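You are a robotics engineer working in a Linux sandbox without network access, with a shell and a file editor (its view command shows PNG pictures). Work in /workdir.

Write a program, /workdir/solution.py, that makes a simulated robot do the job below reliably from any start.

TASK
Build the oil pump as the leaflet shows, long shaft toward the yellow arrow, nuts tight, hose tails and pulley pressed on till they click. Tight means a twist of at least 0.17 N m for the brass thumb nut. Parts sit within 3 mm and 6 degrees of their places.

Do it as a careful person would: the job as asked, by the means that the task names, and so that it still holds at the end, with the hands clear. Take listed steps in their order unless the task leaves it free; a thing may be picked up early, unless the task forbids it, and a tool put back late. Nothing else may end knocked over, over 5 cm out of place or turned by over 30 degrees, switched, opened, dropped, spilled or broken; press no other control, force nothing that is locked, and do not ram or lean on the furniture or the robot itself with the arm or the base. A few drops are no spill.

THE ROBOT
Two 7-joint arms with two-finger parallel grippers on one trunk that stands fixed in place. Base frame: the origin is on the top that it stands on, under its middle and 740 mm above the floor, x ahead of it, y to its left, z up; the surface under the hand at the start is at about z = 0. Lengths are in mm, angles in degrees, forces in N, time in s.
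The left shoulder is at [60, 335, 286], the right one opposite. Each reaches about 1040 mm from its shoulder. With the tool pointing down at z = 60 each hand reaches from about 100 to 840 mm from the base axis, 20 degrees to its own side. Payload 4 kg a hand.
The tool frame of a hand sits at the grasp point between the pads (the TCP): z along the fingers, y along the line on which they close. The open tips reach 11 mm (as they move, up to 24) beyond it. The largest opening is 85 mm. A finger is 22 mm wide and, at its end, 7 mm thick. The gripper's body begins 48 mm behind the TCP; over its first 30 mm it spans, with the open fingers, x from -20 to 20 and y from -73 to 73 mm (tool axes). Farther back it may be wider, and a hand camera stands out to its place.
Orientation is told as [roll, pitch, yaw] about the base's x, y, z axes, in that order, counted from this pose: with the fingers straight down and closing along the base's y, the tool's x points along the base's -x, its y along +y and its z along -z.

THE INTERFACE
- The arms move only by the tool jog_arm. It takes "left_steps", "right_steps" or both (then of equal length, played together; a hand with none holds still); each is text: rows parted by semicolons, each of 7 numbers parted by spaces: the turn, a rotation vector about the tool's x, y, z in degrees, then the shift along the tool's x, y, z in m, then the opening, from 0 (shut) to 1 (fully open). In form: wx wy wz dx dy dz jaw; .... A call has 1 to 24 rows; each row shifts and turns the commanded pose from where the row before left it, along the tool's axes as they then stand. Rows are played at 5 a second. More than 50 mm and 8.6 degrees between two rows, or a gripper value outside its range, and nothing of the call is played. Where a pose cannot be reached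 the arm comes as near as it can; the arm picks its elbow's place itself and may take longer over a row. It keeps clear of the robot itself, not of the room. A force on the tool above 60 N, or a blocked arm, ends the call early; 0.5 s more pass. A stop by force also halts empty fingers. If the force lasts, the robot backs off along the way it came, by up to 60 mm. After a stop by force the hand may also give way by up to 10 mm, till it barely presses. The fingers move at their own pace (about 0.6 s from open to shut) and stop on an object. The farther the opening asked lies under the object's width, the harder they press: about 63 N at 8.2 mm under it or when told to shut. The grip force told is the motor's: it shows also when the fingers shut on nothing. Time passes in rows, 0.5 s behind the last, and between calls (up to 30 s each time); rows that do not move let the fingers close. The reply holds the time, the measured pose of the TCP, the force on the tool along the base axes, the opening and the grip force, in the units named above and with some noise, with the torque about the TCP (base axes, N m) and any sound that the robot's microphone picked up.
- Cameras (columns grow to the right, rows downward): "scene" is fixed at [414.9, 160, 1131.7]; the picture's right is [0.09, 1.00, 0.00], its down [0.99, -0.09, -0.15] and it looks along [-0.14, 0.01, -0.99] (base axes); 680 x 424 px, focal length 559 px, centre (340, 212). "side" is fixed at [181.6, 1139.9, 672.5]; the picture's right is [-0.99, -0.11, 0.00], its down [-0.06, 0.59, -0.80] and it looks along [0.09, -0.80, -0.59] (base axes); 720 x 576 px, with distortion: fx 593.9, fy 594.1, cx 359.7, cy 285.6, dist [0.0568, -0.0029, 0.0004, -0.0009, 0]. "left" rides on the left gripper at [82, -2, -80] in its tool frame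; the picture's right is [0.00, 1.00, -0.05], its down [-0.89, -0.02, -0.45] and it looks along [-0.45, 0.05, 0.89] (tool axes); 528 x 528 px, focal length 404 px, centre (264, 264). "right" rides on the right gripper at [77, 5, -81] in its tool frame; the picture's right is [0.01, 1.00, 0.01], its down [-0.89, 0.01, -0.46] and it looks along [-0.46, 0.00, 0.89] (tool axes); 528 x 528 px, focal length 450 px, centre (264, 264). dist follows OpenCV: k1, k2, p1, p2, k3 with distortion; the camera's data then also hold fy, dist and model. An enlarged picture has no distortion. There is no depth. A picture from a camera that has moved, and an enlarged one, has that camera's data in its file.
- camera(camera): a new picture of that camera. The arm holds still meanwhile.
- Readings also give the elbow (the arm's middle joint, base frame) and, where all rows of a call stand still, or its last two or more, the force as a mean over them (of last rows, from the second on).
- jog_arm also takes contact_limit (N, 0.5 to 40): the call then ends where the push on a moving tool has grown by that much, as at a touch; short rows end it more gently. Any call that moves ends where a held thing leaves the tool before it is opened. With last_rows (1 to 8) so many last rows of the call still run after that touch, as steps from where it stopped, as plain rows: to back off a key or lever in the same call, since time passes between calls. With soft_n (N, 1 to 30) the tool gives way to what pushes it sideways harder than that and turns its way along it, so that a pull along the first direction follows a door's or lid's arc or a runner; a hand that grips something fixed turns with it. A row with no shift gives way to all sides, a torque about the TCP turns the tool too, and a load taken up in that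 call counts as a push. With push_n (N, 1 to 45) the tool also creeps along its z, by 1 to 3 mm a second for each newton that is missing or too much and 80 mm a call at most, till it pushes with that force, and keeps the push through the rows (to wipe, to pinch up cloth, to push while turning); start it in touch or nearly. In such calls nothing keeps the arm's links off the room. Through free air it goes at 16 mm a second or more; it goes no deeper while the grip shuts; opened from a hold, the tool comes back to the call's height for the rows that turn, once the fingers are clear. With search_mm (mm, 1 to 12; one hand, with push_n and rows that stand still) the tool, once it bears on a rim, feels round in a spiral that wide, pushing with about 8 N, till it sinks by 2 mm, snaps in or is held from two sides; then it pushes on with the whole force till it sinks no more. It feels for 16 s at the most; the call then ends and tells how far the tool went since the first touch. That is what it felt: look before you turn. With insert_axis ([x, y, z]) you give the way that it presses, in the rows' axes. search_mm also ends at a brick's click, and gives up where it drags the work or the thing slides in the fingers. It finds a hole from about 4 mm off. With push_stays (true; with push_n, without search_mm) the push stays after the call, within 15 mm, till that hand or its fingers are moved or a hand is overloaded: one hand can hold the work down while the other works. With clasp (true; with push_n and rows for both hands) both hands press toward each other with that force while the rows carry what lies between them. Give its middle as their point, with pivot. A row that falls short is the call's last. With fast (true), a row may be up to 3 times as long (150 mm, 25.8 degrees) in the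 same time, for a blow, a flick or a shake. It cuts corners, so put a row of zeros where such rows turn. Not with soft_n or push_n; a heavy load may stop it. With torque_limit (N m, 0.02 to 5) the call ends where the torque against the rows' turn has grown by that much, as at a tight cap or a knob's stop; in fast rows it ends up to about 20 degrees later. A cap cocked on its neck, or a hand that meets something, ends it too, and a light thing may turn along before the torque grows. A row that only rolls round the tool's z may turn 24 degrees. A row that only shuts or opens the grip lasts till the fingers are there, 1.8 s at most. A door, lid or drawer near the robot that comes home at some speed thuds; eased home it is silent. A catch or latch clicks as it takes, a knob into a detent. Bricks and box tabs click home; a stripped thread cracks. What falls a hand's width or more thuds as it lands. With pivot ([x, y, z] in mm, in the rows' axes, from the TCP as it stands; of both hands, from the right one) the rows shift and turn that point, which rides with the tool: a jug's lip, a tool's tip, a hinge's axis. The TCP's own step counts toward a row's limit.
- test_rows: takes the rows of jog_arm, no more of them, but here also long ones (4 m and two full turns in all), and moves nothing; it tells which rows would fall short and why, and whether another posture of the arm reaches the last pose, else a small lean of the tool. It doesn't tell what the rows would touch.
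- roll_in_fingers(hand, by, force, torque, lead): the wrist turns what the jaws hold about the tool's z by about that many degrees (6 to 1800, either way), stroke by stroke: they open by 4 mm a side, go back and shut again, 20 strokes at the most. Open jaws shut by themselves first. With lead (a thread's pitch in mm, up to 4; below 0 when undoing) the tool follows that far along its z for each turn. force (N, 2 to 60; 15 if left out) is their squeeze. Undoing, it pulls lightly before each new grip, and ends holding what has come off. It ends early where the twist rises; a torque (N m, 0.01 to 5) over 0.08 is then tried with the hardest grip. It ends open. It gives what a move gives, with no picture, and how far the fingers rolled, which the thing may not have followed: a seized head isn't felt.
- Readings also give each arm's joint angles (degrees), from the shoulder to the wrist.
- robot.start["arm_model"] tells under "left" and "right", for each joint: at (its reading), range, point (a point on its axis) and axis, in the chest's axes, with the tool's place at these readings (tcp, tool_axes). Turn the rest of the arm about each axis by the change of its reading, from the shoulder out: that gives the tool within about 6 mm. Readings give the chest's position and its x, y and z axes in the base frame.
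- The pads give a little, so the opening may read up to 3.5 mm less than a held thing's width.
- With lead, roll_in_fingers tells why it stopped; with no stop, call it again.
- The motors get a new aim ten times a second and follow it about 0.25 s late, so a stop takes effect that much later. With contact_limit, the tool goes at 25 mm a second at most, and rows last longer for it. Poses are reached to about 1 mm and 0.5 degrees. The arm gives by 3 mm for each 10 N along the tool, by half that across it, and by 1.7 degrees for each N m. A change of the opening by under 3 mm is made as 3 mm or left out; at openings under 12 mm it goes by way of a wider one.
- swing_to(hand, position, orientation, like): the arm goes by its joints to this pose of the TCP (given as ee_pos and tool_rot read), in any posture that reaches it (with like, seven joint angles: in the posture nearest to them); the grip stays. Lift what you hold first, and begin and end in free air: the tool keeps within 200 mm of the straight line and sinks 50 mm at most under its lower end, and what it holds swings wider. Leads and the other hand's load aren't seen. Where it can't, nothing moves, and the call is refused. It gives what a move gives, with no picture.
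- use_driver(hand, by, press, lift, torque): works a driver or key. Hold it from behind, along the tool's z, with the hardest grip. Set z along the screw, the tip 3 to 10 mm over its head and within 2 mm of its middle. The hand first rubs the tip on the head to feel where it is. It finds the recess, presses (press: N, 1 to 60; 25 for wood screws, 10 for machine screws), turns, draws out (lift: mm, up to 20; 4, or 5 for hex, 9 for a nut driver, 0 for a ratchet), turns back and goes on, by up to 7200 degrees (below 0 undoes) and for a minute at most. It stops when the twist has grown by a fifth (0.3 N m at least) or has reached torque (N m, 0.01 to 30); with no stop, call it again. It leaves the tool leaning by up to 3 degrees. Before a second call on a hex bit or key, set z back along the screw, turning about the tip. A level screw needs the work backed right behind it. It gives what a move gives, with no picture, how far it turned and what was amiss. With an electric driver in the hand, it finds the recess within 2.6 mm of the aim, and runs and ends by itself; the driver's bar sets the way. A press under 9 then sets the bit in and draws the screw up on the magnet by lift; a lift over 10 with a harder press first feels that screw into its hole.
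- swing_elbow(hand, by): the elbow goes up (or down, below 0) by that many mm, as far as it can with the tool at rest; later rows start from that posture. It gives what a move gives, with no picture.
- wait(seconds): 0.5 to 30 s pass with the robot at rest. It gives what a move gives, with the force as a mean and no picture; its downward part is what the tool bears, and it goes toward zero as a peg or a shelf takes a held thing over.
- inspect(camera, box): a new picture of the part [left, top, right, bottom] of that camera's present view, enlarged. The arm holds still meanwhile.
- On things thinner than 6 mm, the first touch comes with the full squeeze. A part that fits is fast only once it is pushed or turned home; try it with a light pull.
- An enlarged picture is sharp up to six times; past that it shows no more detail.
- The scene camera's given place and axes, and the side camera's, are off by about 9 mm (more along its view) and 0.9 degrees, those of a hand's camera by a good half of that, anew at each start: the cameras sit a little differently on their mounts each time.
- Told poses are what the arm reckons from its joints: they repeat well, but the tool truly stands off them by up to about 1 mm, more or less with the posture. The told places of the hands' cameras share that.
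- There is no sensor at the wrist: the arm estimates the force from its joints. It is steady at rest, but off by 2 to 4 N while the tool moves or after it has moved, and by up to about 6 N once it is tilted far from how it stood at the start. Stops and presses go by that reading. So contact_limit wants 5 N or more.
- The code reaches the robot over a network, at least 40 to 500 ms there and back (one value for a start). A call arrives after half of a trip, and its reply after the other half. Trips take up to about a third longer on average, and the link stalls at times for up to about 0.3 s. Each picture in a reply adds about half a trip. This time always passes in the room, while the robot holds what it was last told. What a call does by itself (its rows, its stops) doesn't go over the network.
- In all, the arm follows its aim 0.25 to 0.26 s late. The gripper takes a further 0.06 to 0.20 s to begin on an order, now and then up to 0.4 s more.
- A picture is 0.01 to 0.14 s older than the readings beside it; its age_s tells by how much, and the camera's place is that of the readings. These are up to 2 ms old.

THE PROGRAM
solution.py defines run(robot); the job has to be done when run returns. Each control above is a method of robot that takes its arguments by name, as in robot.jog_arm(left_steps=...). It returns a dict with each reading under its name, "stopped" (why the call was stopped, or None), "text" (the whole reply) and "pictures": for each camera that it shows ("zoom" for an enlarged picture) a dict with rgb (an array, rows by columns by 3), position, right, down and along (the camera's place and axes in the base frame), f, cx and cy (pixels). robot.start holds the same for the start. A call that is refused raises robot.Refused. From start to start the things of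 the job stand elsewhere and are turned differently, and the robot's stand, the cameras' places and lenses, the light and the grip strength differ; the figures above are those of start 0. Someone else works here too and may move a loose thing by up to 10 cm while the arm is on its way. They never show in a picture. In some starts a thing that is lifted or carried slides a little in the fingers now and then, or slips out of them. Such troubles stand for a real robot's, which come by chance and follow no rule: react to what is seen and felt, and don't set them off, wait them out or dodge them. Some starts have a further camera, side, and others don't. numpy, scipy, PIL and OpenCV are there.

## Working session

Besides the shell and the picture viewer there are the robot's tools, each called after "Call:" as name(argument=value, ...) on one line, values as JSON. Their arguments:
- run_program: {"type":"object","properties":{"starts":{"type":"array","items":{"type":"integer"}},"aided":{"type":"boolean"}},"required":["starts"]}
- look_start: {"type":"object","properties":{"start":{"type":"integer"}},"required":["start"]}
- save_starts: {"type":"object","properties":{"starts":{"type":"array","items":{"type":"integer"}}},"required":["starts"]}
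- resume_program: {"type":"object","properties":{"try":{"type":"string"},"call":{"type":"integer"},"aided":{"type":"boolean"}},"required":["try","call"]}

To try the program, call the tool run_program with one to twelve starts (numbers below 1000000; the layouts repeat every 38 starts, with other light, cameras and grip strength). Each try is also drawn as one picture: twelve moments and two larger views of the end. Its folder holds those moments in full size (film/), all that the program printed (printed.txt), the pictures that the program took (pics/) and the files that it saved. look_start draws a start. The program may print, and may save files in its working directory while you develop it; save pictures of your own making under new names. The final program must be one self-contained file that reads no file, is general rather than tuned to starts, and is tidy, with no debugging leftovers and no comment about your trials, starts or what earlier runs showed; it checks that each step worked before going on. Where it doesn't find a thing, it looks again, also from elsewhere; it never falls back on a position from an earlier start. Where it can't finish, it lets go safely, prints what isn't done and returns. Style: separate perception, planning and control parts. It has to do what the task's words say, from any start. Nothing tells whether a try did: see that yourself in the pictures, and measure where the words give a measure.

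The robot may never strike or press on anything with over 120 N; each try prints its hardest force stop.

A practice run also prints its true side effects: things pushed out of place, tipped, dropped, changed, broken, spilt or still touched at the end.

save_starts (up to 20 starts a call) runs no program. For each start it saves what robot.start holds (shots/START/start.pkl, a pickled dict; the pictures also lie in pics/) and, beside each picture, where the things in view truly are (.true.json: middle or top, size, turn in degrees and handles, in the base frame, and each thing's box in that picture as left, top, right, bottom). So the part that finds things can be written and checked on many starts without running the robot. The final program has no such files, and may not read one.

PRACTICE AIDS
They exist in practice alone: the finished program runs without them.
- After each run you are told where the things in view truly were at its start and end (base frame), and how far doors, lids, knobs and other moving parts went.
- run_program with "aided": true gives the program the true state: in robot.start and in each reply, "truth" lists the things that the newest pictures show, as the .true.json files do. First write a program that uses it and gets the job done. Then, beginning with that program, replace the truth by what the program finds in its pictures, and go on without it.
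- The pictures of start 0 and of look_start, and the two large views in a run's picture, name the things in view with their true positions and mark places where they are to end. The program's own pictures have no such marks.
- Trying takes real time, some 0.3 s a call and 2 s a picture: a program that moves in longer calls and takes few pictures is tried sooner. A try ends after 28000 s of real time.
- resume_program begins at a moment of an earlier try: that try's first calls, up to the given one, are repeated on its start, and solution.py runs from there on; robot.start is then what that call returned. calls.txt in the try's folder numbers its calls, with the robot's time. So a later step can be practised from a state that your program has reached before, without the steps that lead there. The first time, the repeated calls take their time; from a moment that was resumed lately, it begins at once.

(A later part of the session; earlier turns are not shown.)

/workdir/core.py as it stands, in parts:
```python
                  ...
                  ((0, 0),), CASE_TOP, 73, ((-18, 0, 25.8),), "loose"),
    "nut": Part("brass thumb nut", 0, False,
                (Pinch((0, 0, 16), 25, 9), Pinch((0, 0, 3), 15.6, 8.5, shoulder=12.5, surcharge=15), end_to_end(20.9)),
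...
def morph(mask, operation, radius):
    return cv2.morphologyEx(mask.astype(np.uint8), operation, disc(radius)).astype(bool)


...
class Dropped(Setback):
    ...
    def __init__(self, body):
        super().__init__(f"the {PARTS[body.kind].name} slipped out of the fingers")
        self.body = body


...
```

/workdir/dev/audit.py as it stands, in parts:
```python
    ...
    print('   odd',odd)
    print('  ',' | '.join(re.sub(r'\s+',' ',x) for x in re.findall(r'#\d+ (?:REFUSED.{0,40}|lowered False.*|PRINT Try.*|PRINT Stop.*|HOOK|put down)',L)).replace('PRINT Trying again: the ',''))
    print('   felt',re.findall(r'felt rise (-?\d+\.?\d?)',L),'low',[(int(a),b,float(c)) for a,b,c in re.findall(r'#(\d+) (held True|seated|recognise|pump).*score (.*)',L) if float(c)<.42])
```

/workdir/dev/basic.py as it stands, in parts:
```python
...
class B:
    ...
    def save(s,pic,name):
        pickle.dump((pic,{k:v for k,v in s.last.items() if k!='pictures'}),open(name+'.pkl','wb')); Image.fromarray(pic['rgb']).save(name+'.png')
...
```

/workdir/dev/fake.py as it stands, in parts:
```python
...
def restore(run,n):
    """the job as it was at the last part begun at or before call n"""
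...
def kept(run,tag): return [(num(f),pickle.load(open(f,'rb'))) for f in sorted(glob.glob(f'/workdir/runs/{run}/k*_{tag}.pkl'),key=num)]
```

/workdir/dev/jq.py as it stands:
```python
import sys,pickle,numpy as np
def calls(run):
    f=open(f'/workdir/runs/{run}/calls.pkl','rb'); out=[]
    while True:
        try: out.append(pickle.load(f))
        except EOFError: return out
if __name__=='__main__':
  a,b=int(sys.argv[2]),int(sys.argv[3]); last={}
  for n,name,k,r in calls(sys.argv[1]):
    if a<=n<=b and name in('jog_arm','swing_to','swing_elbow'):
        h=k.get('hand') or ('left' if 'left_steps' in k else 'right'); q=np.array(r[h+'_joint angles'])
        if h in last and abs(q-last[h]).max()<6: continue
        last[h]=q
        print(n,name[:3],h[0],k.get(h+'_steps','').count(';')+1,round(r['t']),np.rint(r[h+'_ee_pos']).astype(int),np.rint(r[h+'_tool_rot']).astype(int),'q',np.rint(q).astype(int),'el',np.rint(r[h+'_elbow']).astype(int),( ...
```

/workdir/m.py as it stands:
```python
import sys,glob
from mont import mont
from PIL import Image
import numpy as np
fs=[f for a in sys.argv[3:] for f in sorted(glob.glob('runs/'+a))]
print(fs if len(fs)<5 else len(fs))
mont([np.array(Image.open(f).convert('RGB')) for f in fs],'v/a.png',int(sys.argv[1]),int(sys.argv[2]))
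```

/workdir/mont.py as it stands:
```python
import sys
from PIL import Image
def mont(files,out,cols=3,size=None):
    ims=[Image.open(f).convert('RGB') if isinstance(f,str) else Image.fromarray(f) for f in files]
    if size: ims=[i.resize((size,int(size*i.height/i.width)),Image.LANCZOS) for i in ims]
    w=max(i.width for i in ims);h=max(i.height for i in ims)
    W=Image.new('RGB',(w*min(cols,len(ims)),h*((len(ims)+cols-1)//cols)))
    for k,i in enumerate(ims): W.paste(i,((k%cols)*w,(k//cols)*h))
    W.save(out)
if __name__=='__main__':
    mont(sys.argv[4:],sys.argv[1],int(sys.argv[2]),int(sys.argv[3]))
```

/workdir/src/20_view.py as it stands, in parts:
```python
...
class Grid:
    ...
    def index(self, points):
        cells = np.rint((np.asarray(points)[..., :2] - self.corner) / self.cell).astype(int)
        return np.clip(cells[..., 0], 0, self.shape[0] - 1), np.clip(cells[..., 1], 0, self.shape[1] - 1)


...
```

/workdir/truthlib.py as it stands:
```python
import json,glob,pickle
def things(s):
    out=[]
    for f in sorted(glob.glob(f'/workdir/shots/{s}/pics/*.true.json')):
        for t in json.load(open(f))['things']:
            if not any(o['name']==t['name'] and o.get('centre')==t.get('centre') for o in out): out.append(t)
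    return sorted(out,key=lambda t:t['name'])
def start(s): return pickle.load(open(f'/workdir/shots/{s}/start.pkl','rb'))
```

```bash
cd /workdir && cat hl.sh; export OMP_NUM_THREADS=1; python3 dev/audit.py 026_start85 026_start96 026_start99 | sed 's/ out of the fingers//g; s/brass thumb //g; s/PRINT Trying again: //g; s/ it found no way there; nothing//g' | cut -c1-2600
```

```text
#!/bin/bash
# high-level log lines
grep '^[0-9]* #' runs/$1/log.txt | grep -v '^[0-9]* #[0-9]*    ' | grep -v -e HOOK -e ' found ' | cut -d' ' -f2- | tr -s ' ' | sed -e 's/\[ /[/g' -e 's/ \]/]/g' -e 's/score/s/' | cut -c1-${2:-150}
026_start85 calls 1341 Fmax 39 q3 40 snaps 0 nuts ['..........sT0.28T0.28', '.........sT0.28T0.28']
   odd [(1111, 'stopped in row 4 (right hand): the held thing left the tool; the comma'), (1127, 'stopped in row 4 (right hand): the held thing left the tool; the comma')]
   #85 bronze bush slipped. | #102 bronze bush was not gripped. | #143 bronze bush slipped. | #159 put down | #176 put down | #190 put down | #204 no hand could bring the bronze bush to its place. | #204 put down | #217 put down | #231 put down | #245 put down | #259 no hand could bring the bronze bush to its place. | #259 put down | #273 put down | #286 put down | #300 put down | #313 no hand could bring the bronze bush to its place. | #313 put down | #327 put down | #340 put down | #354 put down | #367 no hand could bring the bronze bush to its place. | #367 put down | #380 put down | #394 put down | #408 put down | #422 no hand could bring the bronze bush to its place. | #422 put down | #435 put down | #449 put down | #463 put down | #476 no hand could bring the bronze bush to its place. | #476 put down | #490 put down | #504 put down | #518 put down | #531 no hand could bring the bronze bush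 to its place. | #531 put down | #545 put down | #558 put down | #571 put down | #585 no hand could bring the bronze bush to its place. | #585 put down | #598 put down | #611 put down | #625 put down | #638 no hand could bring the bronze bush to its place. | #638 put down | #651 put down | #665 put down | #679 put down | #692 no hand could bring the bronze bush to its place. | #692 put down | #705 put down | #719 put down | #733 put down | #747 no hand could bring the bronze bush to its place. | #747 put down | #761 put down | #775 put down | #788 put down | #802 no hand could bring the bronze bush to its place. | #802 put down | #815 put down | #829 put down | #842 put down | #855 no hand could bring the bronze bush to its place. | #855 put down | #875 dowel pin slipped. | #919 put down | #923 dowel pin slipped. | #974 gear case slipped. | #1020 long shaft gear slipped. | #1059 short shaft gear slipped. | #1112 pump cover slipped. | #1128 pump cover slipped. | #1167 nut slipped. | #1251 nut slipped. | #1260 nut had been mistaken. | #1334 nut slipped.
   felt ['0.0', '-0.1', '-0.2'] low []
026_start96 calls 2389 Fmax 34 q3 76 snaps 1 nuts ['...........sT0.28T0.28', '..........sT0.28T0.28', '...........sT0.28T0.28', '...........sT0.28T0.28']
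   odd [(658, 'stopped in row 6 (right hand): the held thing left the tool; the comma'), (660, ' row 6 (row 6: joint 4 at its end (1 is at the shoulder); short by 31.0 mm and 0.0 degrees)'), (1663, ' row 4 (row 4: joint 6 at its end (1 is at the shoulder); short by 24.0 mm and 0.0 degrees)'), (1868, " row 8 (row 8: the arm would meet the robot's body; short by 13.0 mm and 3.0 degrees)")]
   #88 bronze bush slipped. | #247 no bronze bush was found. | #275 bronze bush slipped. | #314 dowel pin slipped. | #363 dowel pin slipped. | #410 gear case slipped. | #414 gear case was not where it had been. | #452 long shaft gear slipped. | #567 put down | #617 short shaft gear slipped. | #659 pump cover slipped. | #681 pump cover slipped. | #716 nut slipped. | #807 nut slipped. | #894 nut slipped. | #983 put down | #987 nut slipped. | #996 nut had been mistaken. | #1003 put down | #1022 put down | #1111 hose tail slipped. | #1127 put down | #1171 put down | #1175 hose tail slipped. | #1184 hose tail was not where it had been. | #1202 hose tail was not where it had been. | #1333 hose tail was not gripped. | #1354 hose tail was not where it had been. | #1489 hose tail was not gripped. | #1626 hose tail was not gripped. | #1662 hose tail was not where it had been. | #1799 hose tail was not gripped. | #1867 REFUSED swing_to | #1934 hose tail was not gripped. | #2067 hose tail was not where it had been. | #2200 hose tail was not gripped. | #2330 hose tail was not gripped.
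   felt ['-0.0', '0.2', '-0.0', '0.0'] low [(414, 'recognise', 0.231), (1152, 'pump', 0.268), (1184, 'recognise', 0.411), (1202, 'recognise', 0.18), (1328, 'recognise', 0.399), (1354, 'recognise', 0.164), (1484, 'recognise', 0.394), (1621, 'recognise', 0.35), (1662, 'recognise', 0.211), (1794, 'recognise', 0.34), (1929, 'recognise', 0.375), (2067, 'recognise', 0.168), (2195, 'recognise', 0.368), (2325, 'recognise', 0.347)]
026_start99 calls 1815 Fmax 36 q3 115 snaps 0 nuts []
   odd [(204, ' row 3 (row 3: joint 4 at its end (1 is at the shoulder); short by 13.0 mm and 2.0 degrees)'), (206, " row 5 (row 5: the arm would meet the robot's body; short by 33.0 mm and 4.0 degrees)"), (849, 'F7 M1.1'), (916, " row 9 (row 9: the arm would meet the robot's body; short by 24.0 mm and 3.0 degrees)"), (1476, 'F5 M1.1')]
   #91 bronze bush slipped. | #132 bronze bush was not gripped. | #144 no bronze bush was within reach. | #156 no bronze bush was within reach. | #170 put down | #174 bronze bush slipped. | #196 put down | #203 REFUSED swing_to | #204 right hand did not get where it was sent. | #204 put down | #205 REFUSED swing_to | #206 right hand did not get where it was sent. | #206 put down | #207 REFUSED swing_to | #216 REFUSED swing_to | #256 dowel pin slipped. | #286 dowel pin was not gripped. | #461 dowel pin was not gripped. | #498 dowel pin was not gripped. | #623 no dowel pin was found. | #718 no dowel pin was found. | #770 dowel pin was not where it had been. | #847 dowel pin was not gripped. | #971 no dowel pin was found. | #1073 no dowel pin was found. | #1169 no dowel pin was found. | #1265 no dowel pin was found. | #1355 no dowel pin was found. | #1377 dowel pin was not gripped. | #1499 no dowel pin was found. | #1595 no dowel pin was found. | #1607 gear case slipped.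 | #1646 long shaft gear slipped. | #1660 put down | #1682 REFUSED swing_to | #1705 short shaft gear slipped. | #1745 pump cover slipped. | #1783 nut slipped.
   felt ['-0.4', '-0.3', '-0.3'] low [(456, 'recognise', 0.351), (493, 'recognise', 0.324), (770, 'recognise', 0.004), (842, 'recognise', 0.252), (1373, 'recognise', 0.348)]
```

```bash
cd /workdir && python3 dev/jq.py 026_start88 385 530 | cut -c1-190; grep -E '#(3[4-9][0-9]|4[0-9][0-9]|5[0-4][0-9]) (found|chosen|recog|PRINT|STRESS)' runs/026_start88/log.txt | sed -E "s/\('(nu|ho|pu|bl|lo|sh|co)', -?[0-9]+, -?[0-9]+\),? ?//g" | cut -c1-170
```

```text
389 jog r 4 833 [ 390 -520  370] [  0   0 150] q [-17   9  16  85  -3  86   3] el [ 123 -355  701] 
390 jog l 15 837 [ -74 -238  171] [-4  7 -4] q [96 41 -8 74 -2 61 84] el [ 39  58 606] 
392 jog l 9 840 [  37 -117  230] [-9 39 22] q [ 52  20 -19 115 -48  45 119] el [149 224 683] 
399 jog l 7 872 [ 185 -224  286] [ 4 40 58] q [ 53  27  -7  90 -42  56  86] el [178 182 662] 
406 jog l 11 884 [135 141 342] [-9 39 22] q [ 20  -6   3 119 -31  93 144] el [ 22 349 704] 
413 swi l 1 922 [389 520 370] [  0   0 130] q [-29   9   1  85   0  86  81] el [117 368 701] 
415 swi r 1 927 [  84 -582  390] [ 7 10 87] q [-79 -14  -4 104   8  83 -19] el [  35 -228  693] stopped (right hand): the force on the tool passed its limit
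416 jog r 13 930 [ -59 -382  377] [ 6 -4  0] q [-111  -24   20  111    9  100  -51] el [ 116 -168  670] 
424 swi r 1 940 [  93 -568  391] [ -4   1 100] q [-82 -11   4 101  -3  89   6] el [  44 -251  699] 
425 swi r 1 944 [ 354 -405  393] [  -5   10 -162] q [-28  -5  -3  96 -11  85  45] el [  27 -318  705] 
426 swi r 1 948 [341  47 380] [  4  18 -60] q [ 41  15  -2  78 -16  79  79] el [ 145 -263  692] 
434 jog r 8 968 [310 317 340] [ 11  37 -26] q [ 49  53 -15  30 -26  90  91] el [283 -80 541] 
441 jog r 21 985 [ 266 -372  380] [  4  18 -90] q [-20 -12  13 106 -14  92 122] el [ -25 -305  697] 
448 jog r 20 997 [597 214 353] [ 25  22 -52] q [ 36  49  -6  32 -15  73  85] el [ 321 -149  562] 
455 jog r 16 1012 [  78 -113  355] [-17  17 -96] q [ 41 -22  -6 118 -26  82  44] el [ -54 -435  677] 
462 jog r 17 1050 [ 628 -368  381] [   4   18 -119] q [ -1  29  22  59 -27  87  80] el [ 266 -338  653] 
469 jog r 6 1060 [ 439 -330  370] [   0    0 -100] q [15  9 18 86 -2 86 83] el [ 124 -319  702] 
470 jog l 8 1062 [443 665 381] [ -1  20 176] q [-43  17  12  76 -21  76  61] el [147 418 688] 
477 swi l 1 1073 [359 176 365] [10 14 72] q [ 12  10  -4  87 -13  93  94] el [133 321 700] 
478 swi l 1 1077 [ 38 161 348] [ 19  30 -25] q [ 70   5  -9 105 -11 104 132] el [ 77 300 705] 
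486 swi l 1 1109 [292 193 360] [15 10 50] q [ 22   6  -2  93  -5  98 107] el [105 317 704] 
487 swi l 1 1112 [390 520 370] [  0   0 130] q [-28   9   3  85   0  86  80] el [117 366 701] 
489 swi r 1 1126 [  78 -462  380] [  4  18 -29] q [ -65  -13    1  107    8  103 -144] el [  14 -245  695] 
497 jog r 10 1136 [ 196 -373  354] [25 22 38] q [ -39    2  -24  105    1  106 -132] el [  65 -342  706] 
504 swi r 1 1163 [  53 -501  287] [  0 -24 102] q [-76   1  11 115   4  88   8] el [  57 -340  707] 
506 jog r 13 1169 [-129 -381  168] [-13   9 171] q [-112   11   52  131   -1   56  157] el [  22 -405  698] 
508 jog r 4 1172 [-129 -381  282] [-12   9 171] q [-103   -6   49  117    9   81  141] el [  61 -292  705] 
509 swi r 1 1175 [ -34 -494  282] [ -12    6 -164] q [-109   -4    5  117    4   80  130] el [  65 -298  705] 
510 swi r 1 1178 [ 176 -471  282] [ -10    3 -125] q [-50  -8   1 119   0  78 106] el [  20 -292  703] 
511 swi r 1 1182 [ 224 -266  281] [ -8   2 -85] q [ 15 -11   0 122  -4  77  81] el [ -15 -355  699] 
512 swi r 1 1186 [  46 -156  282] [ -8   3 -45] q [ 79 -14  -2 124  -8  75  56] el [  46 -431  694] 
513 swi r 1 1190 [-114 -309  282] [-10   3  -2] q [148 -17  -4 126 -12  73  30] el [ 169 -391  688] 
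521 jog r 5 1198 [-113 -309  432] [-10   3  -2] q [148 -19  -3 100 -12 101  25] el [ 181 -398  683] 
522 swi r 1 1203 [  34 -175  432] [  11  -14 -145] q [ 86  -9  -3  94  -5 112 -54] el [  61 -397  701] 
524 jog r 23 1208 [ 161 -217  430] [ 27   8 120] q [ 106   -6   54   94    1  118 -115] el [  79 -368  705] 
923 #340 STRESS drop case [453.66  75.66  86.99]
927 #344 PRINT Trying again: the gear case slipped out of the fingers.
953 #351 found []
985 #358 found []
1037 #365 found []
1069 #373 found []
1101 #380 found []
1133 #388 found [('ca', -89, -198), ]
1134 #388 chosen left cost 50.793 direct True open 35.58 width 21.58 tilt 7.725 [ -89.15 -197.85   59.98]
1145 #391 recognise case -> case [12.58 -1.89  0.  ] ang 3.842 tilt 37.211 score 0.088
1146 #391 PRINT Trying again: the gear case was not where it had been.
1188 #398 found []
1222 #405 found []
1300 #412 found []
1335 #423 found []
1364 #433 found []
1387 #440 found []
1404 #447 found []
1428 #454 found []
1481 #461 found []
1511 #468 found []
1528 #476 found []
1568 #485 found []
1607 #496 found []
1628 #503 found [('ca', -133, -388), ]
1633 #503 chosen right cost 251.369 direct True open 37.448 width 23.448 tilt 15.733 [-132.82 -387.76   63.23]
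1654 #507 recognise case -> case [ -4.47 -13.89   0.  ] ang 4.309 tilt 21.908 score 0.148
1654 #507 PRINT Trying again: the gear case was not where it had been.
1676 #520 found []
1696 #530 found []
1715 #540 found []
1734 #547 found []
```

```bash
cd /workdir && grep -E '^[0-9]+ #(41[3-6]|50[4-6]|118[6-9]|119[0-3]) ' runs/026_start88/log.txt | tr -s ' ' | cut -c1-520; python3 dev/jq.py 026_start88 1176 1200 | cut -c1-170; python3 m.py 4 420 '026_start88/d351*' '026_start88/d358*' '026_start88/d388*' '026_start88/d423*' '026_start88/d503*' '026_start88/d54*' '026_start88/d55*'; grep -E '#5[4-6][0-9] (found|chosen|recog)' runs/026_start88/log.txt | cut -c1-260
```

```text
1324 #413 swin l 1 {'position': [389.35, 519.77, 370.0], 'orientation': [0.0, 0.0, 130.0], 'like': [-30.2, 9.1, 0.0, 84.9, -0.0, 86.0, 80.2]} t 921.5 [389.1, 520.2, 370.2] [0.3, 0.1, 129.9] F [-1.1, -0.6, -0.4] M [-0.06, -0.27, 0.13] o 84.8 0.1 q3 1.3 
1325 #414 jog_ l 3 t 922.9 [388.9, 519.5, 370.2] [0.3, 0.0, 129.8] F [-1.1, -0.7, -0.4] M [-0.05, -0.25, 0.14] o 84.8 0.0 q3 1.3 
1328 #415 swin r 1 {'position': [58.41, -588.61, 387.44], 'orientation': [1.52, -1.52, 77.13], 'like': [-89.2, -6.3, 0.0, 97.6, 1.1, 90.5, -13.6]} t 926.7 [84.2, -581.5, 390.1] [6.7, 9.9, 87.3] F [2.0, 0.8, 0.2] M [0.04, 0.19, 0.02] o 85.2 0.0 q3 -4.4 stopped (right hand): the force on the tool passed its limit at 64 N (the readings are from after the stop) =M stops so far: 1, the hardest at 64 N
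1330 #416 jog_ r 13 t 930.1 [-58.8, -381.5, 377.2] [5.9, -3.8, -0.5] F [0.9, -2.8, -1.3] M [0.55, -0.04, 0.09] o 85.2 0.0 q3 20.1 stops so far: 1, the hardest at 64 N
1649 #504 swin r 1 {'position': [52.45, -501.58, 287.03], 'orientation': [0.09, -23.79, 102.4], 'like': [-86.4, 1.4, 0.0, 114.2, 3.6, 87.9, 7.9]} t 1163.3 [53.2, -501.3, 287.3] [0.4, -23.7, 102.5] F [2.2, -0.4, -0.6] M [0.34, 0.23, 0.24] o 85.2 0.1 q3 10.6 the right forearm leant on something, up to 26 N | stops so far: 1, the hardest at 64 N
1650 #505 swin r 1 {'position': [-128.93, -381.1, 260.96], 'orientation': [-12.8, 9.22, 171.04], 'like': [-156.0, -0.9, 0.0, 118.9, 6.0, 76.7, 146.0]} t 1165.0 [48.0, -500.7, 286.6] [-1.2, -23.5, 104.1] F [1.6, -0.7, -0.5] M [0.29, 0.08, 0.16] o 85.2 0.0 q3 11.6 stopped (right hand): the arm was blocked =M the right forearm leant on something, up to 26 N | stops so far: 2, the hardest at 64 N
1653 #506 jog_ r 13 t 1168.9 [-128.8, -381.1, 167.8] [-12.7, 9.3, 171.2] F [0.3, -0.3, 0.6] M [0.09, 0.04, 0.1] o 37.9 0.1 q3 51.8 the right forearm leant on something, up to 5 N | stops so far: 2, the hardest at 64 N
3788 #1186 held False [ 0.18 -0.24 -0.22] [-0.01 -0.37 -0.61] score 0.809
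3788 #1186 held False [ 0.25 0.03 -0.33] [-0.01 -0.37 -0.58] score 0.811
3790 #1187 jog_ r 6 t 2764.3 [584.8, 487.4, 38.4] [-0.4, 59.8, -120.3] F [0.8, -0.5, -1.3] M [0.12, -0.11, 0.03] o 23.2 57.8 q3 -38.0 stops so far: 2, the hardest at 64 N
3790 #1187 put down
3803 #1188 jog_ r 7 t 2773.1 [584.4, 487.8, 274.4] [-0.4, 59.8, -120.3] F [-0.2, -1.7, -0.4] M [0.15, -0.19, -0.06] o 23.2 57.6 q3 -58.5 stops so far: 2, the hardest at 64 N
3803 #1189 REFUSED swing_to it found no way there; nothing moved
3809 #1190 jog_ r 24 t 2781.0 [358.2, -89.4, 524.0] [-121.3, 74.5, 117.9] F [-1.5, -0.6, 0.5] M [-0.17, -0.04, -0.38] o 23.2 58.3 q3 -121.3 stopped in row 17 (right hand): the arm was blocked (upper arm on something outside) =M the right upper arm leant on something, up to 103 N | hardest press of base, trunk or arm so far: 67 N | stops so far: 3, the hardest at 64 N
3809 #1190 PRINT Trying again: the right hand did not get where it was sent.
3809 #1190 put down
3821 #1191 REFUSED swing_to it found no way there; nothing moved
3826 #1192 jog_ r 24 t 2793.4 [586.7, 315.7, 323.6] [8.4, -36.1, 12.7] F [0.1, -0.3, -0.8] M [0.04, -0.03, 0.01] o 23.2 57.7 q3 -13.4 hardest press of base, trunk or arm so far: 67 N | stops so far: 3, the hardest at 64 N
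3828 #1193 jog_ r 9 t 2796.0 [520.6, 343.8, 44.7] [0.0, -30.2, 29.9] F [1.4, -0.6, -0.3] M [0.09, 0.23, 0.11] o 23.2 58.3 q3 -10.4 hardest press of base, trunk or arm so far: 67 N | stops so far: 3, the hardest at 64 N
1176 jog l 8 2707 [594 500 115] [  0   0 135] q [-16  44   3  78  -2  59  65] el [339 415 589] 
1178 jog l 14 2741 [250 659 370] [  0   0 160] q [-48   9  15  85  -2  86  83] el [101 384 701] 
1179 swi r 1 2747 [454  23 196] [   7   48 -135] q [ 47  21   2 131 -18 -22  16] el [ 166 -222  678] 
1180 swi r 1 2753 [547 420 181] [   0   60 -120] q [  57   59    3   63 -114    5  114] el [260 -31 503] 
1181 jog r 5 2755 [547 420  58] [   0   60 -119] q [  67   72   25   63 -141   21  122] el [223  36 413] 
1183 jog r 2 2758 [562 446  41] [   0   60 -120] q [  63   76   19   52 -132   14  117] el [251  32 383] 
1184 jog r 11 2760 [586 487  13] [   0   60 -120] q [  49   91  -38   27 -105  -10  144] el [340 -16 282] 
1188 jog r 7 2773 [584 488 274] [   0   60 -120] q [  48   74  -58   23 -113  -34  167] el [335 -35 407] 
1190 jog r 24 2781 [358 -89 524] [-121   74  118] q [ -92   37 -121  144   43  -36  -20] el [  36 -579  625] stopped in row 17 (right hand): the arm was blocked (upper a
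1192 jog r 24 2793 [587 316 324] [  8 -36  13] q [ 55  60 -13  18  32  72 135] el [271 -35 499] 
1193 jog r 9 2796 [521 344  45] [  0 -30  30] q [ 58  69 -10  45  36  44 129] el [274   0 436] 
1200 jog r 24 2840 [ 438 -330  370] [   0    0 -100] q [12  9 14 86 -2 86 82] el [ 125 -323  702] 
9
1715 #540 found [('nu', 525, 207), ('nu', 394, -23), ('nu', 489, 211), ('nu', 552, 282), ('ho', 421, -126), ('co', 476, 412), ('pu', 128, 34), ('lo', 90, 158), ('nu', 377, 258), ('ho', 236, 127), ('bl', 248, -162), ('sh', 101, -159)]
1734 #547 found [('nu', 525, 207), ('nu', 394, -23), ('nu', 489, 211), ('nu', 552, 282), ('ho', 421, -126), ('co', 476, 412), ('lo', 90, 158), ('nu', 377, 258), ('ho', 236, 127), ('bl', 248, -162), ('pu', 128, 33), ('sh', 100, -159)]
1769 #555 found [('nu', 525, 207), ('ho', 421, -126), ('sh', 100, -159), ('bl', 249, -162), ('co', 473, 395), ('ca', 429, 96), ('pu', 129, 33), ('lo', 91, 157), ('nu', 395, -24), ('nu', 489, 210), ('nu', 552, 281), ('nu', 378, 257), ('ho', 237, 126)]
1771 #555 chosen right cost 16.364 direct True open 35.58 width 21.58 tilt 0.001 [429.17  96.49   1.16]
1782 #557 recognise case -> case [-0.14 -0.01 -0.08] ang 0.016 tilt 0.002 score 0.96
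```

View /workdir/v/a.png

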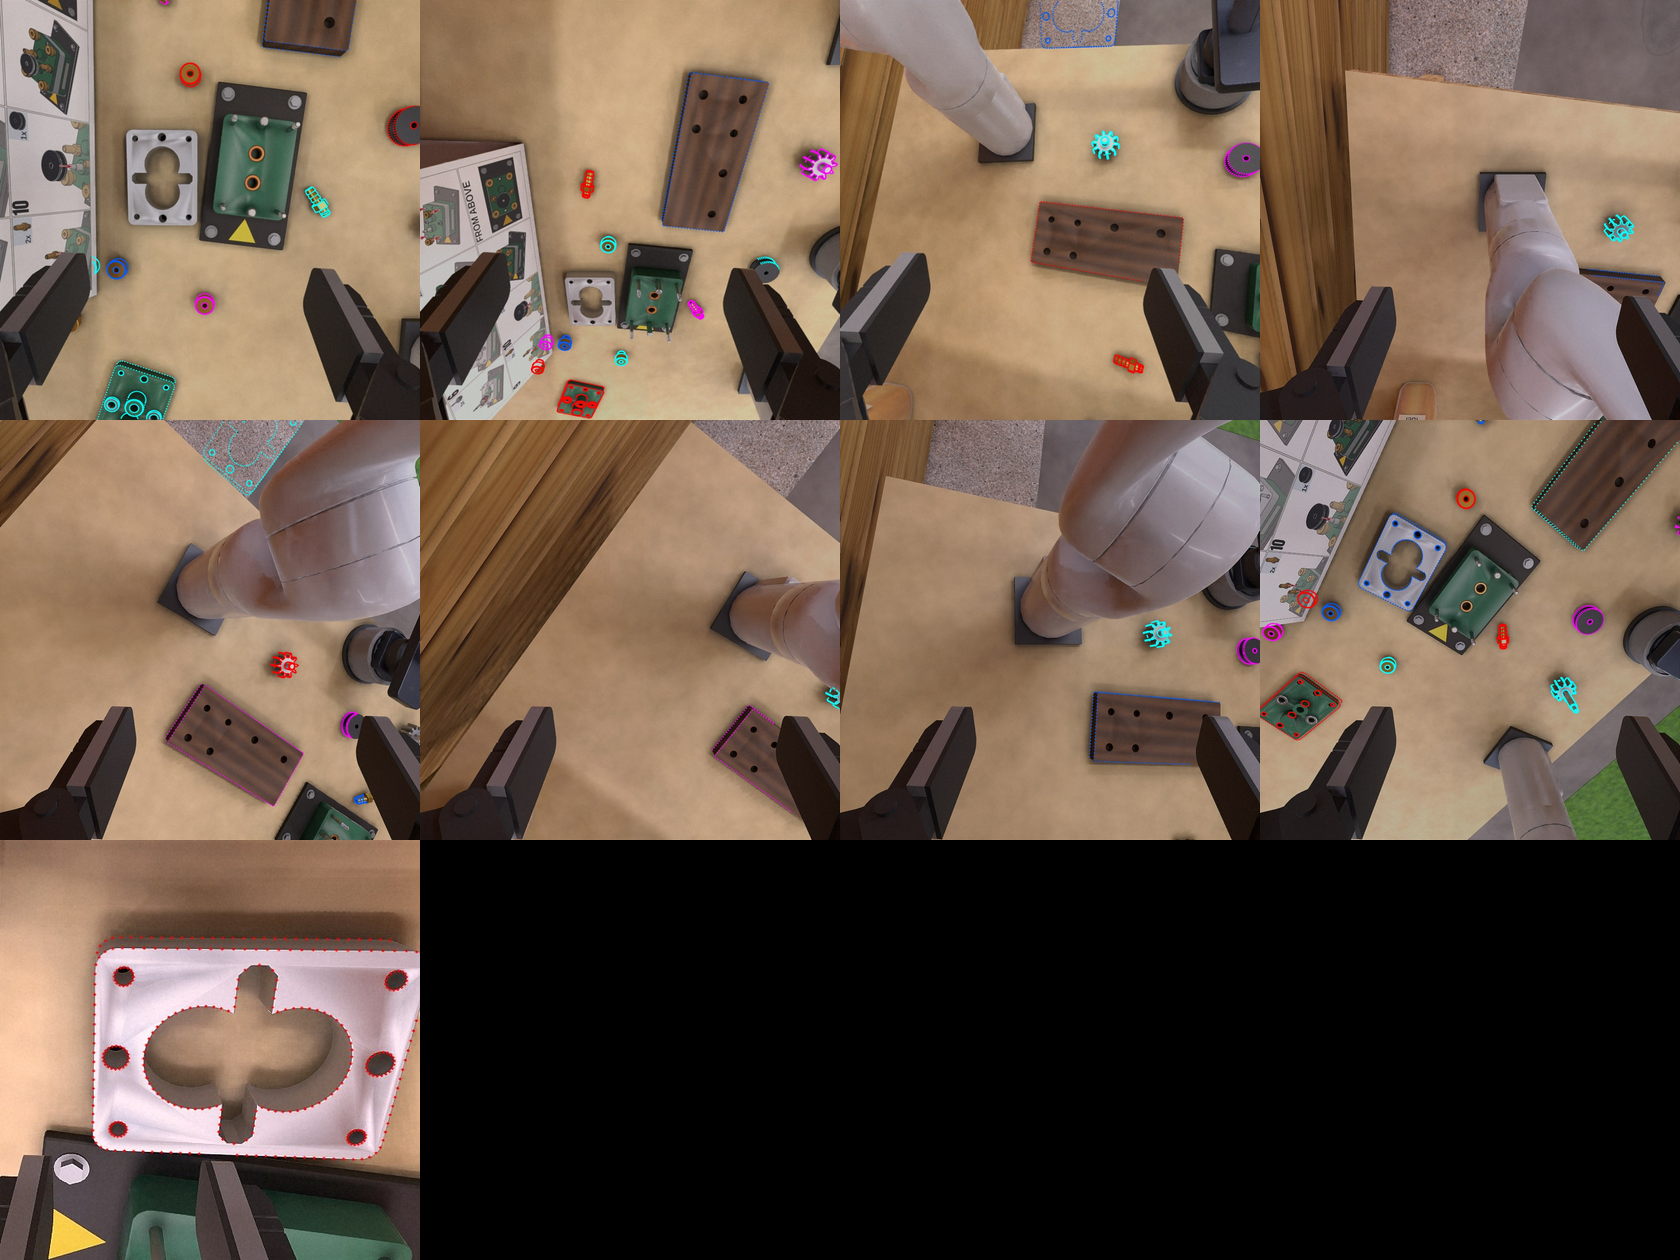

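```bash
cd /workdir/dev && export OMP_NUM_THREADS=1 && cat q12.py && cat > r1.py <<'E'
from fake import *
from mont import mont
# relief at saved watch moments: RUN:n ...
ims=[]
for a in sys.argv[1:]:
    run,n=a.split(':'); n=int(n); c=restore(run,n); W=[d for k,d in kept(run,'watch') if k<=n]
    H=W[-1]['height'].astype(float) if W and n<9999 else c.scene.relief.height
    im=cv2.applyColorMap((H/2).astype(np.uint8),cv2.COLORMAP_JET)[...,::-1].copy(); im[H==0]=200
    b=c.scene.relief.bench; im[b&~morph(b,cv2.MORPH_ERODE,1)]=0
    g=c.scene.relief.grid
    for p in [c.scene.pump.middle,(60,335),(60,-335),(0,0)]: i,j=g.index(np.array(p)); im[i-1:i+2,j-1:j+2]=255
    ims.append(cv2.resize(im[::-1,::-1],None,fx=3,fy=3,interpolation=cv2.INTER_NEAREST))
mont(ims,'/workdir/v/a.png',2)
E
python3 r1.py 026_start88:351 026_start88:412 026_start88:503 026_start88:9999; python3 q12.py 026_start88 case 351 358
```

```text
from fake import *
run=sys.argv[1]; c=restore(run,999); K=dict(kept(run,'watch'))
om=Finder.merit
def merit(f,body,mask,mirrors,others):
    r=om(f,body,mask,mirrors,others)
    if body.kind==sys.argv[2]:
        v=f.view; patch=v.cover([body])&v.usable
        print('  ',body.middle.round(),'tilt %.0f score %.2f filled %.2f expl %.2f shown %.2f merit %.2f'%(angle_between(body.axis,Z),body.score,mask[patch].mean(),mask[patch].sum()/mask.sum(),f.shown(body),r))
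    return r
Finder.merit=merit; ims=[]
for n in map(int,sys.argv[3:]):
    d=K[n]; put_state(c,d); c.scene.relief.height=d['height'].astype(float); v=unpack(d['view']); print(n)
    F=Finder(v,bare_bench(v,c.scene.relief.likely_bench(c.scene.bench))[0],c.scene); F.update()
    im=draw(v,c.scene.loose); im[F.masks[[f.material for f in FAMILIES if sys.argv[2] in f.kinds][0]],2]=255; im[F.bare,1]=255; ims.append(cv2.resize(im,(450,450),interpolation=3))
from PIL import Image
Image.fromarray(np.hstack(ims)).save('/workdir/v/a.png')
351
   [573.  67.   1.] tilt 0 score 0.15 filled 0.81 expl 0.52 shown 0.92 merit 0.00
   [563.  78.   5.] tilt 23 score 0.33 filled 0.83 expl 0.62 shown 1.00 merit 0.00
358
   [590. 261.   1.] tilt 0 score 0.15 filled 0.97 expl 0.49 shown 1.00 merit 0.00
   [564. 210.  12.] tilt 26 score 0.19 filled 0.92 expl 0.40 shown 1.00 merit 0.00
```

View /workdir/v/a.png

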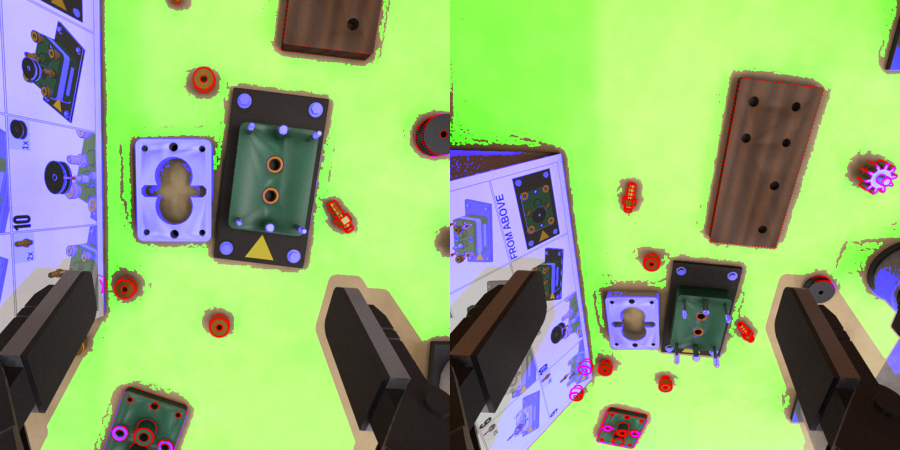

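```bash
cd /workdir/dev && export OMP_NUM_THREADS=1 && python3 r1.py 026_start88:351 026_start88:503 && cd .. && python3 - <<'E'
from PIL import Image
a=Image.open('v/a.png'); b=Image.open('shots/88/pics/000_scene.png').convert('RGB'); c=Image.open('runs/026_start88/film/04_'+[f for f in __import__('os').listdir('runs/026_start88/film') if f.startswith('04')][0][3:]).convert('RGB')
W=Image.new('RGB',(a.width,a.height+420)); W.paste(a,(0,0)); W.paste(b.resize((660,int(660*b.height/b.width))),(0,a.height)); W.paste(c.resize((660,int(660*c.height/c.width))),(660,a.height)); W.save('v/b.png')
E
```

```text
(no output)
```

View /workdir/v/b.png

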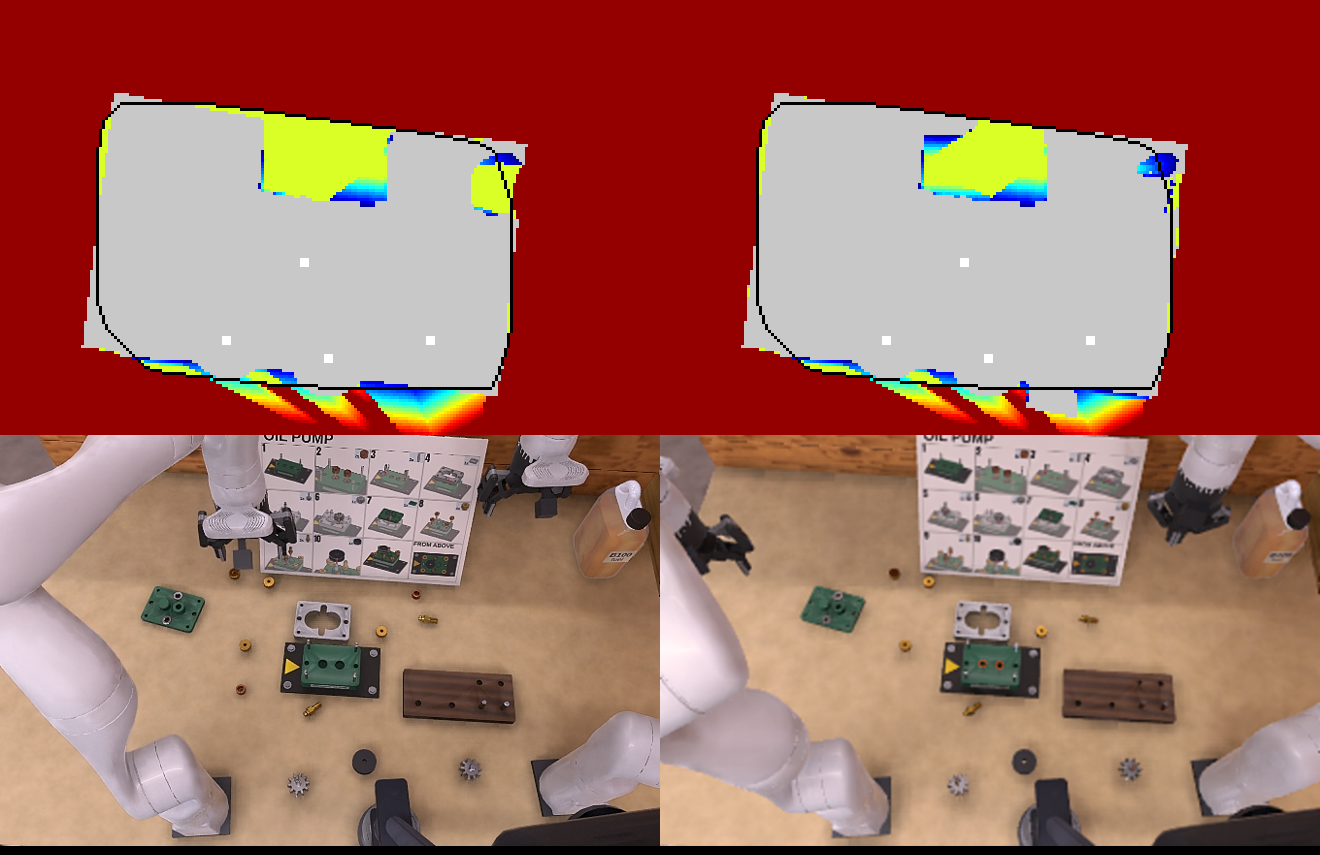

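```bash
cd /workdir
./hl.sh 026_start85 130 | awk -F'[# ]' '$2>=140 && $2<=220'; ./hl.sh 026_start96 130 | awk -F'[# ]' '$2>=1170 && $2<=1360'; ./hl.sh 026_start99 130 | awk -F'[# ]' '$2>=250 && $2<=500'; ls runs/026_start96 | grep -E '^d(118|12[0-1]|132|135)' | tr '\n' ' ';  ls runs/026_start99 | grep -E '^d(2[6-9].|45.|49.)_' | tr '\n' ' '
```

```text
#143 PRINT Trying again: the bronze bush slipped out of the fingers.
#150 chosen left cost 686.833 direct False open 26.575 width 18.575 tilt 15.748 [500.56 -200.25 2.4]
#154 recognise bush -> bush [-0.44 -1.77 0.] ang 1.128 tilt 89.662 s 0.792
#158 held False [-0.39 -0.44 0.55] [0.01 0.21 -0.02] s 0.73
#159 put down
#162 held True [-0.27 0.25 -0.22] [-0. 0.02 0.01] s 0.72
#167 chosen left cost 590.428 direct False open 32.575 width 18.575 tilt 0.0 [540. 430. 2.86]
#171 recognise bush -> bush [0.34 1.51 0.] ang 0.192 tilt 90.188 s 0.803
#175 held False [-0.27 0.05 0.44] [0. 0.31 0.11] s 0.813
#176 put down
#178 held True [-0.18 0.15 -0.12] [-0. -0.01 -0.03] s 0.831
#183 chosen left cost 589.749 direct False open 32.575 width 18.575 tilt 0.0 [540. 430. 2.86]
#185 recognise bush -> bush [0.48 4.05 -0.] ang 0.154 tilt 90.149 s 0.811
#189 held False [-0.67 0.44 0.54] [-0. 0.31 0.47] s 0.827
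#190 put down
#192 held True [0.06 -0.11 0.04] [0. -0.03 -0.02] s 0.846
#197 chosen left cost 589.741 direct False open 32.575 width 18.575 tilt 0.0 [540. 430. 2.86]
#199 recognise bush -> bush [0.46 0.94 -0.] ang 0.178 tilt 90.153 s 0.811
#203 held False [-0.23 -0.36 0.5] [-0. 0.28 0.27] s 0.813
#204 PRINT Trying again: no hand could bring the bronze bush to its place.
#204 put down
#206 held True [-0.46 -0.26 -0.28] [0. -0.01 0.01] s 0.83
#210 chosen left cost 589.741 direct False open 32.575 width 18.575 tilt 0.0 [540. 430. 2.86]
#212 recognise bush -> bush [0.26 0.42 -0.] ang 0.184 tilt 90.152 s 0.814
#216 held False [-0.16 0.16 0.6] [0. 0.31 0.3] s 0.819
#217 put down
#219 held True [-0.09 -0.08 -0.06] [0. -0.01 0.07] s 0.835
#1170 held False [0.34 0.35 -1.79] [0.01 -0.2 0.09] s 0.754
#1171 put down
#1171 STRESS drop hose tail [251.98 -122.85 148.13]
#1175 PRINT Trying again: the hose tail slipped out of the fingers.
#1182 chosen left cost 19.164 direct True open 26.638 width 12.638 tilt 0.0 [248.82 -150.01 36.53]
#1184 recognise hose tail -> hose tail [0.68 2.4 0.] ang 0.156 tilt 0.0 s 0.411
#1184 PRINT Trying again: the hose tail was not where it had been.
#1198 chosen right cost 86.745 direct True open 26.638 width 12.638 tilt 41.814 [244.37 -142.81 26.87]
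#1202 recognise hose tail -> hose tail [-12.95 17.77 1.1] ang 29.142 tilt 71.829 s 0.18
#1202 PRINT Trying again: the hose tail was not where it had been.
#1323 chosen left cost 19.729 direct True open 26.638 width 12.638 tilt 0.0 [248.88 -152.12 36.53]
#1328 recognise hose tail -> hose tail [0.08 3.87 0.] ang 1.606 tilt 0.0 s 0.399
#1333 PRINT Trying again: the hose tail was not gripped.
#1351 chosen left cost 120.254 direct False open 26.638 width 12.638 tilt 6.01 [253.64 -134.97 25.2]
#1354 recognise hose tail -> hose tail [-0.89 -5.1 -1.26] ang 28.808 tilt 96.033 s 0.164
#1354 PRINT Trying again: the hose tail was not where it had been.
#251 held False [-0.02 0.13 0.02] [-0.13 -0.17 0.01] s 0.604
#251 held False [-0.03 0.02 -0.01] [-0.14 -0.15 0.] s 0.604
#252 STRESS drop dowel [380.97 -170.78 142.48]
#256 PRINT Trying again: the dowel pin slipped out of the fingers.
#277 chosen left cost 137.111 direct False open 23.559 width 9.559 tilt 0.115 [271.28 -97.34 35.24]
#281 recognise dowel -> dowel [-5.21 8.96 -0.] ang 0.26 tilt 90.114 s 0.489
#286 PRINT Trying again: the dowel pin was not gripped.
#314 chosen right cost 22.619 direct True open 23.559 width 9.559 tilt 0.0 [351.35 -487.81 23.36]
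#317 recognise dowel -> dowel [-0.36 -0.42 0.] ang 0.004 tilt 0.001 s 0.829
#321 held False [-0.78 0.42 0.73] [-0.29 -0.7 -0.04] s 0.686
#321 held False [-0.49 0. 0.4] [-0.17 -0.39 -0.03] s 0.732
#326 held True [-0.07 -0.26 -0.06] [-0.03 0. -0.] s 0.554
#328 pump [-0.22 -0.09 0.04] s 0.801
#341 lowered True [52.59 -0.59 -15.92]
#344 pump [0.1 -0.07 0.01] s 0.81
#344 seated dowel [0.02 -0.02 0.56] [0.16 -0.08 -0.01] s 0.825
#349 felt rise -0.378
#349 ===== dowel (-52, 0)
#452 chosen left cost 326.606 direct False open 54.148 width 40.148 tilt 32.683 [462.97 622.92 3.69]
#456 recognise dowel -> dowel [4.13 27.54 -0.] ang 0.551 tilt 89.455 s 0.351
#461 PRINT Trying again: the dowel pin was not gripped.
#491 chosen left cost 291.578 direct False open 54.148 width 40.148 tilt 34.629 [-52.4 -161.48 3.29]
#493 recognise dowel -> dowel [-5.18 -11.89 0.] ang 0.549 tilt 90.379 s 0.324
#498 PRINT Trying again: the dowel pin was not gripped.
d1182_watch.jpg d1184_hosetail_loose.jpg d1202_hosetail_loose.jpg d1209_watch.jpg d1218_watch.jpg d1323_watch.jpg d1328_hosetail_loose.jpg d1351_watch.jpg d1354_hosetail_loose.jpg d263_watch.jpg d270_watch.jpg d277_watch.jpg d281_dowel_loose.jpg d293_watch.jpg d452_watch.jpg d456_dowel_loose.jpg d491_watch.jpg d493_dowel_loose.jpg 
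```

```bash
cd /workdir && python3 m.py 4 400 '026_start96/d1182_*' '026_start96/d1184_*' '026_start96/d1202_*' '026_start96/d1328_*' '026_start99/d263_*' '026_start99/d270_*' '026_start99/d277_*' '026_start99/d281_*' '026_start99/d344_pump*' '026_start99/d456_*' '026_start99/d493_*' '026_start99/d293_*'
```

```text
12
```

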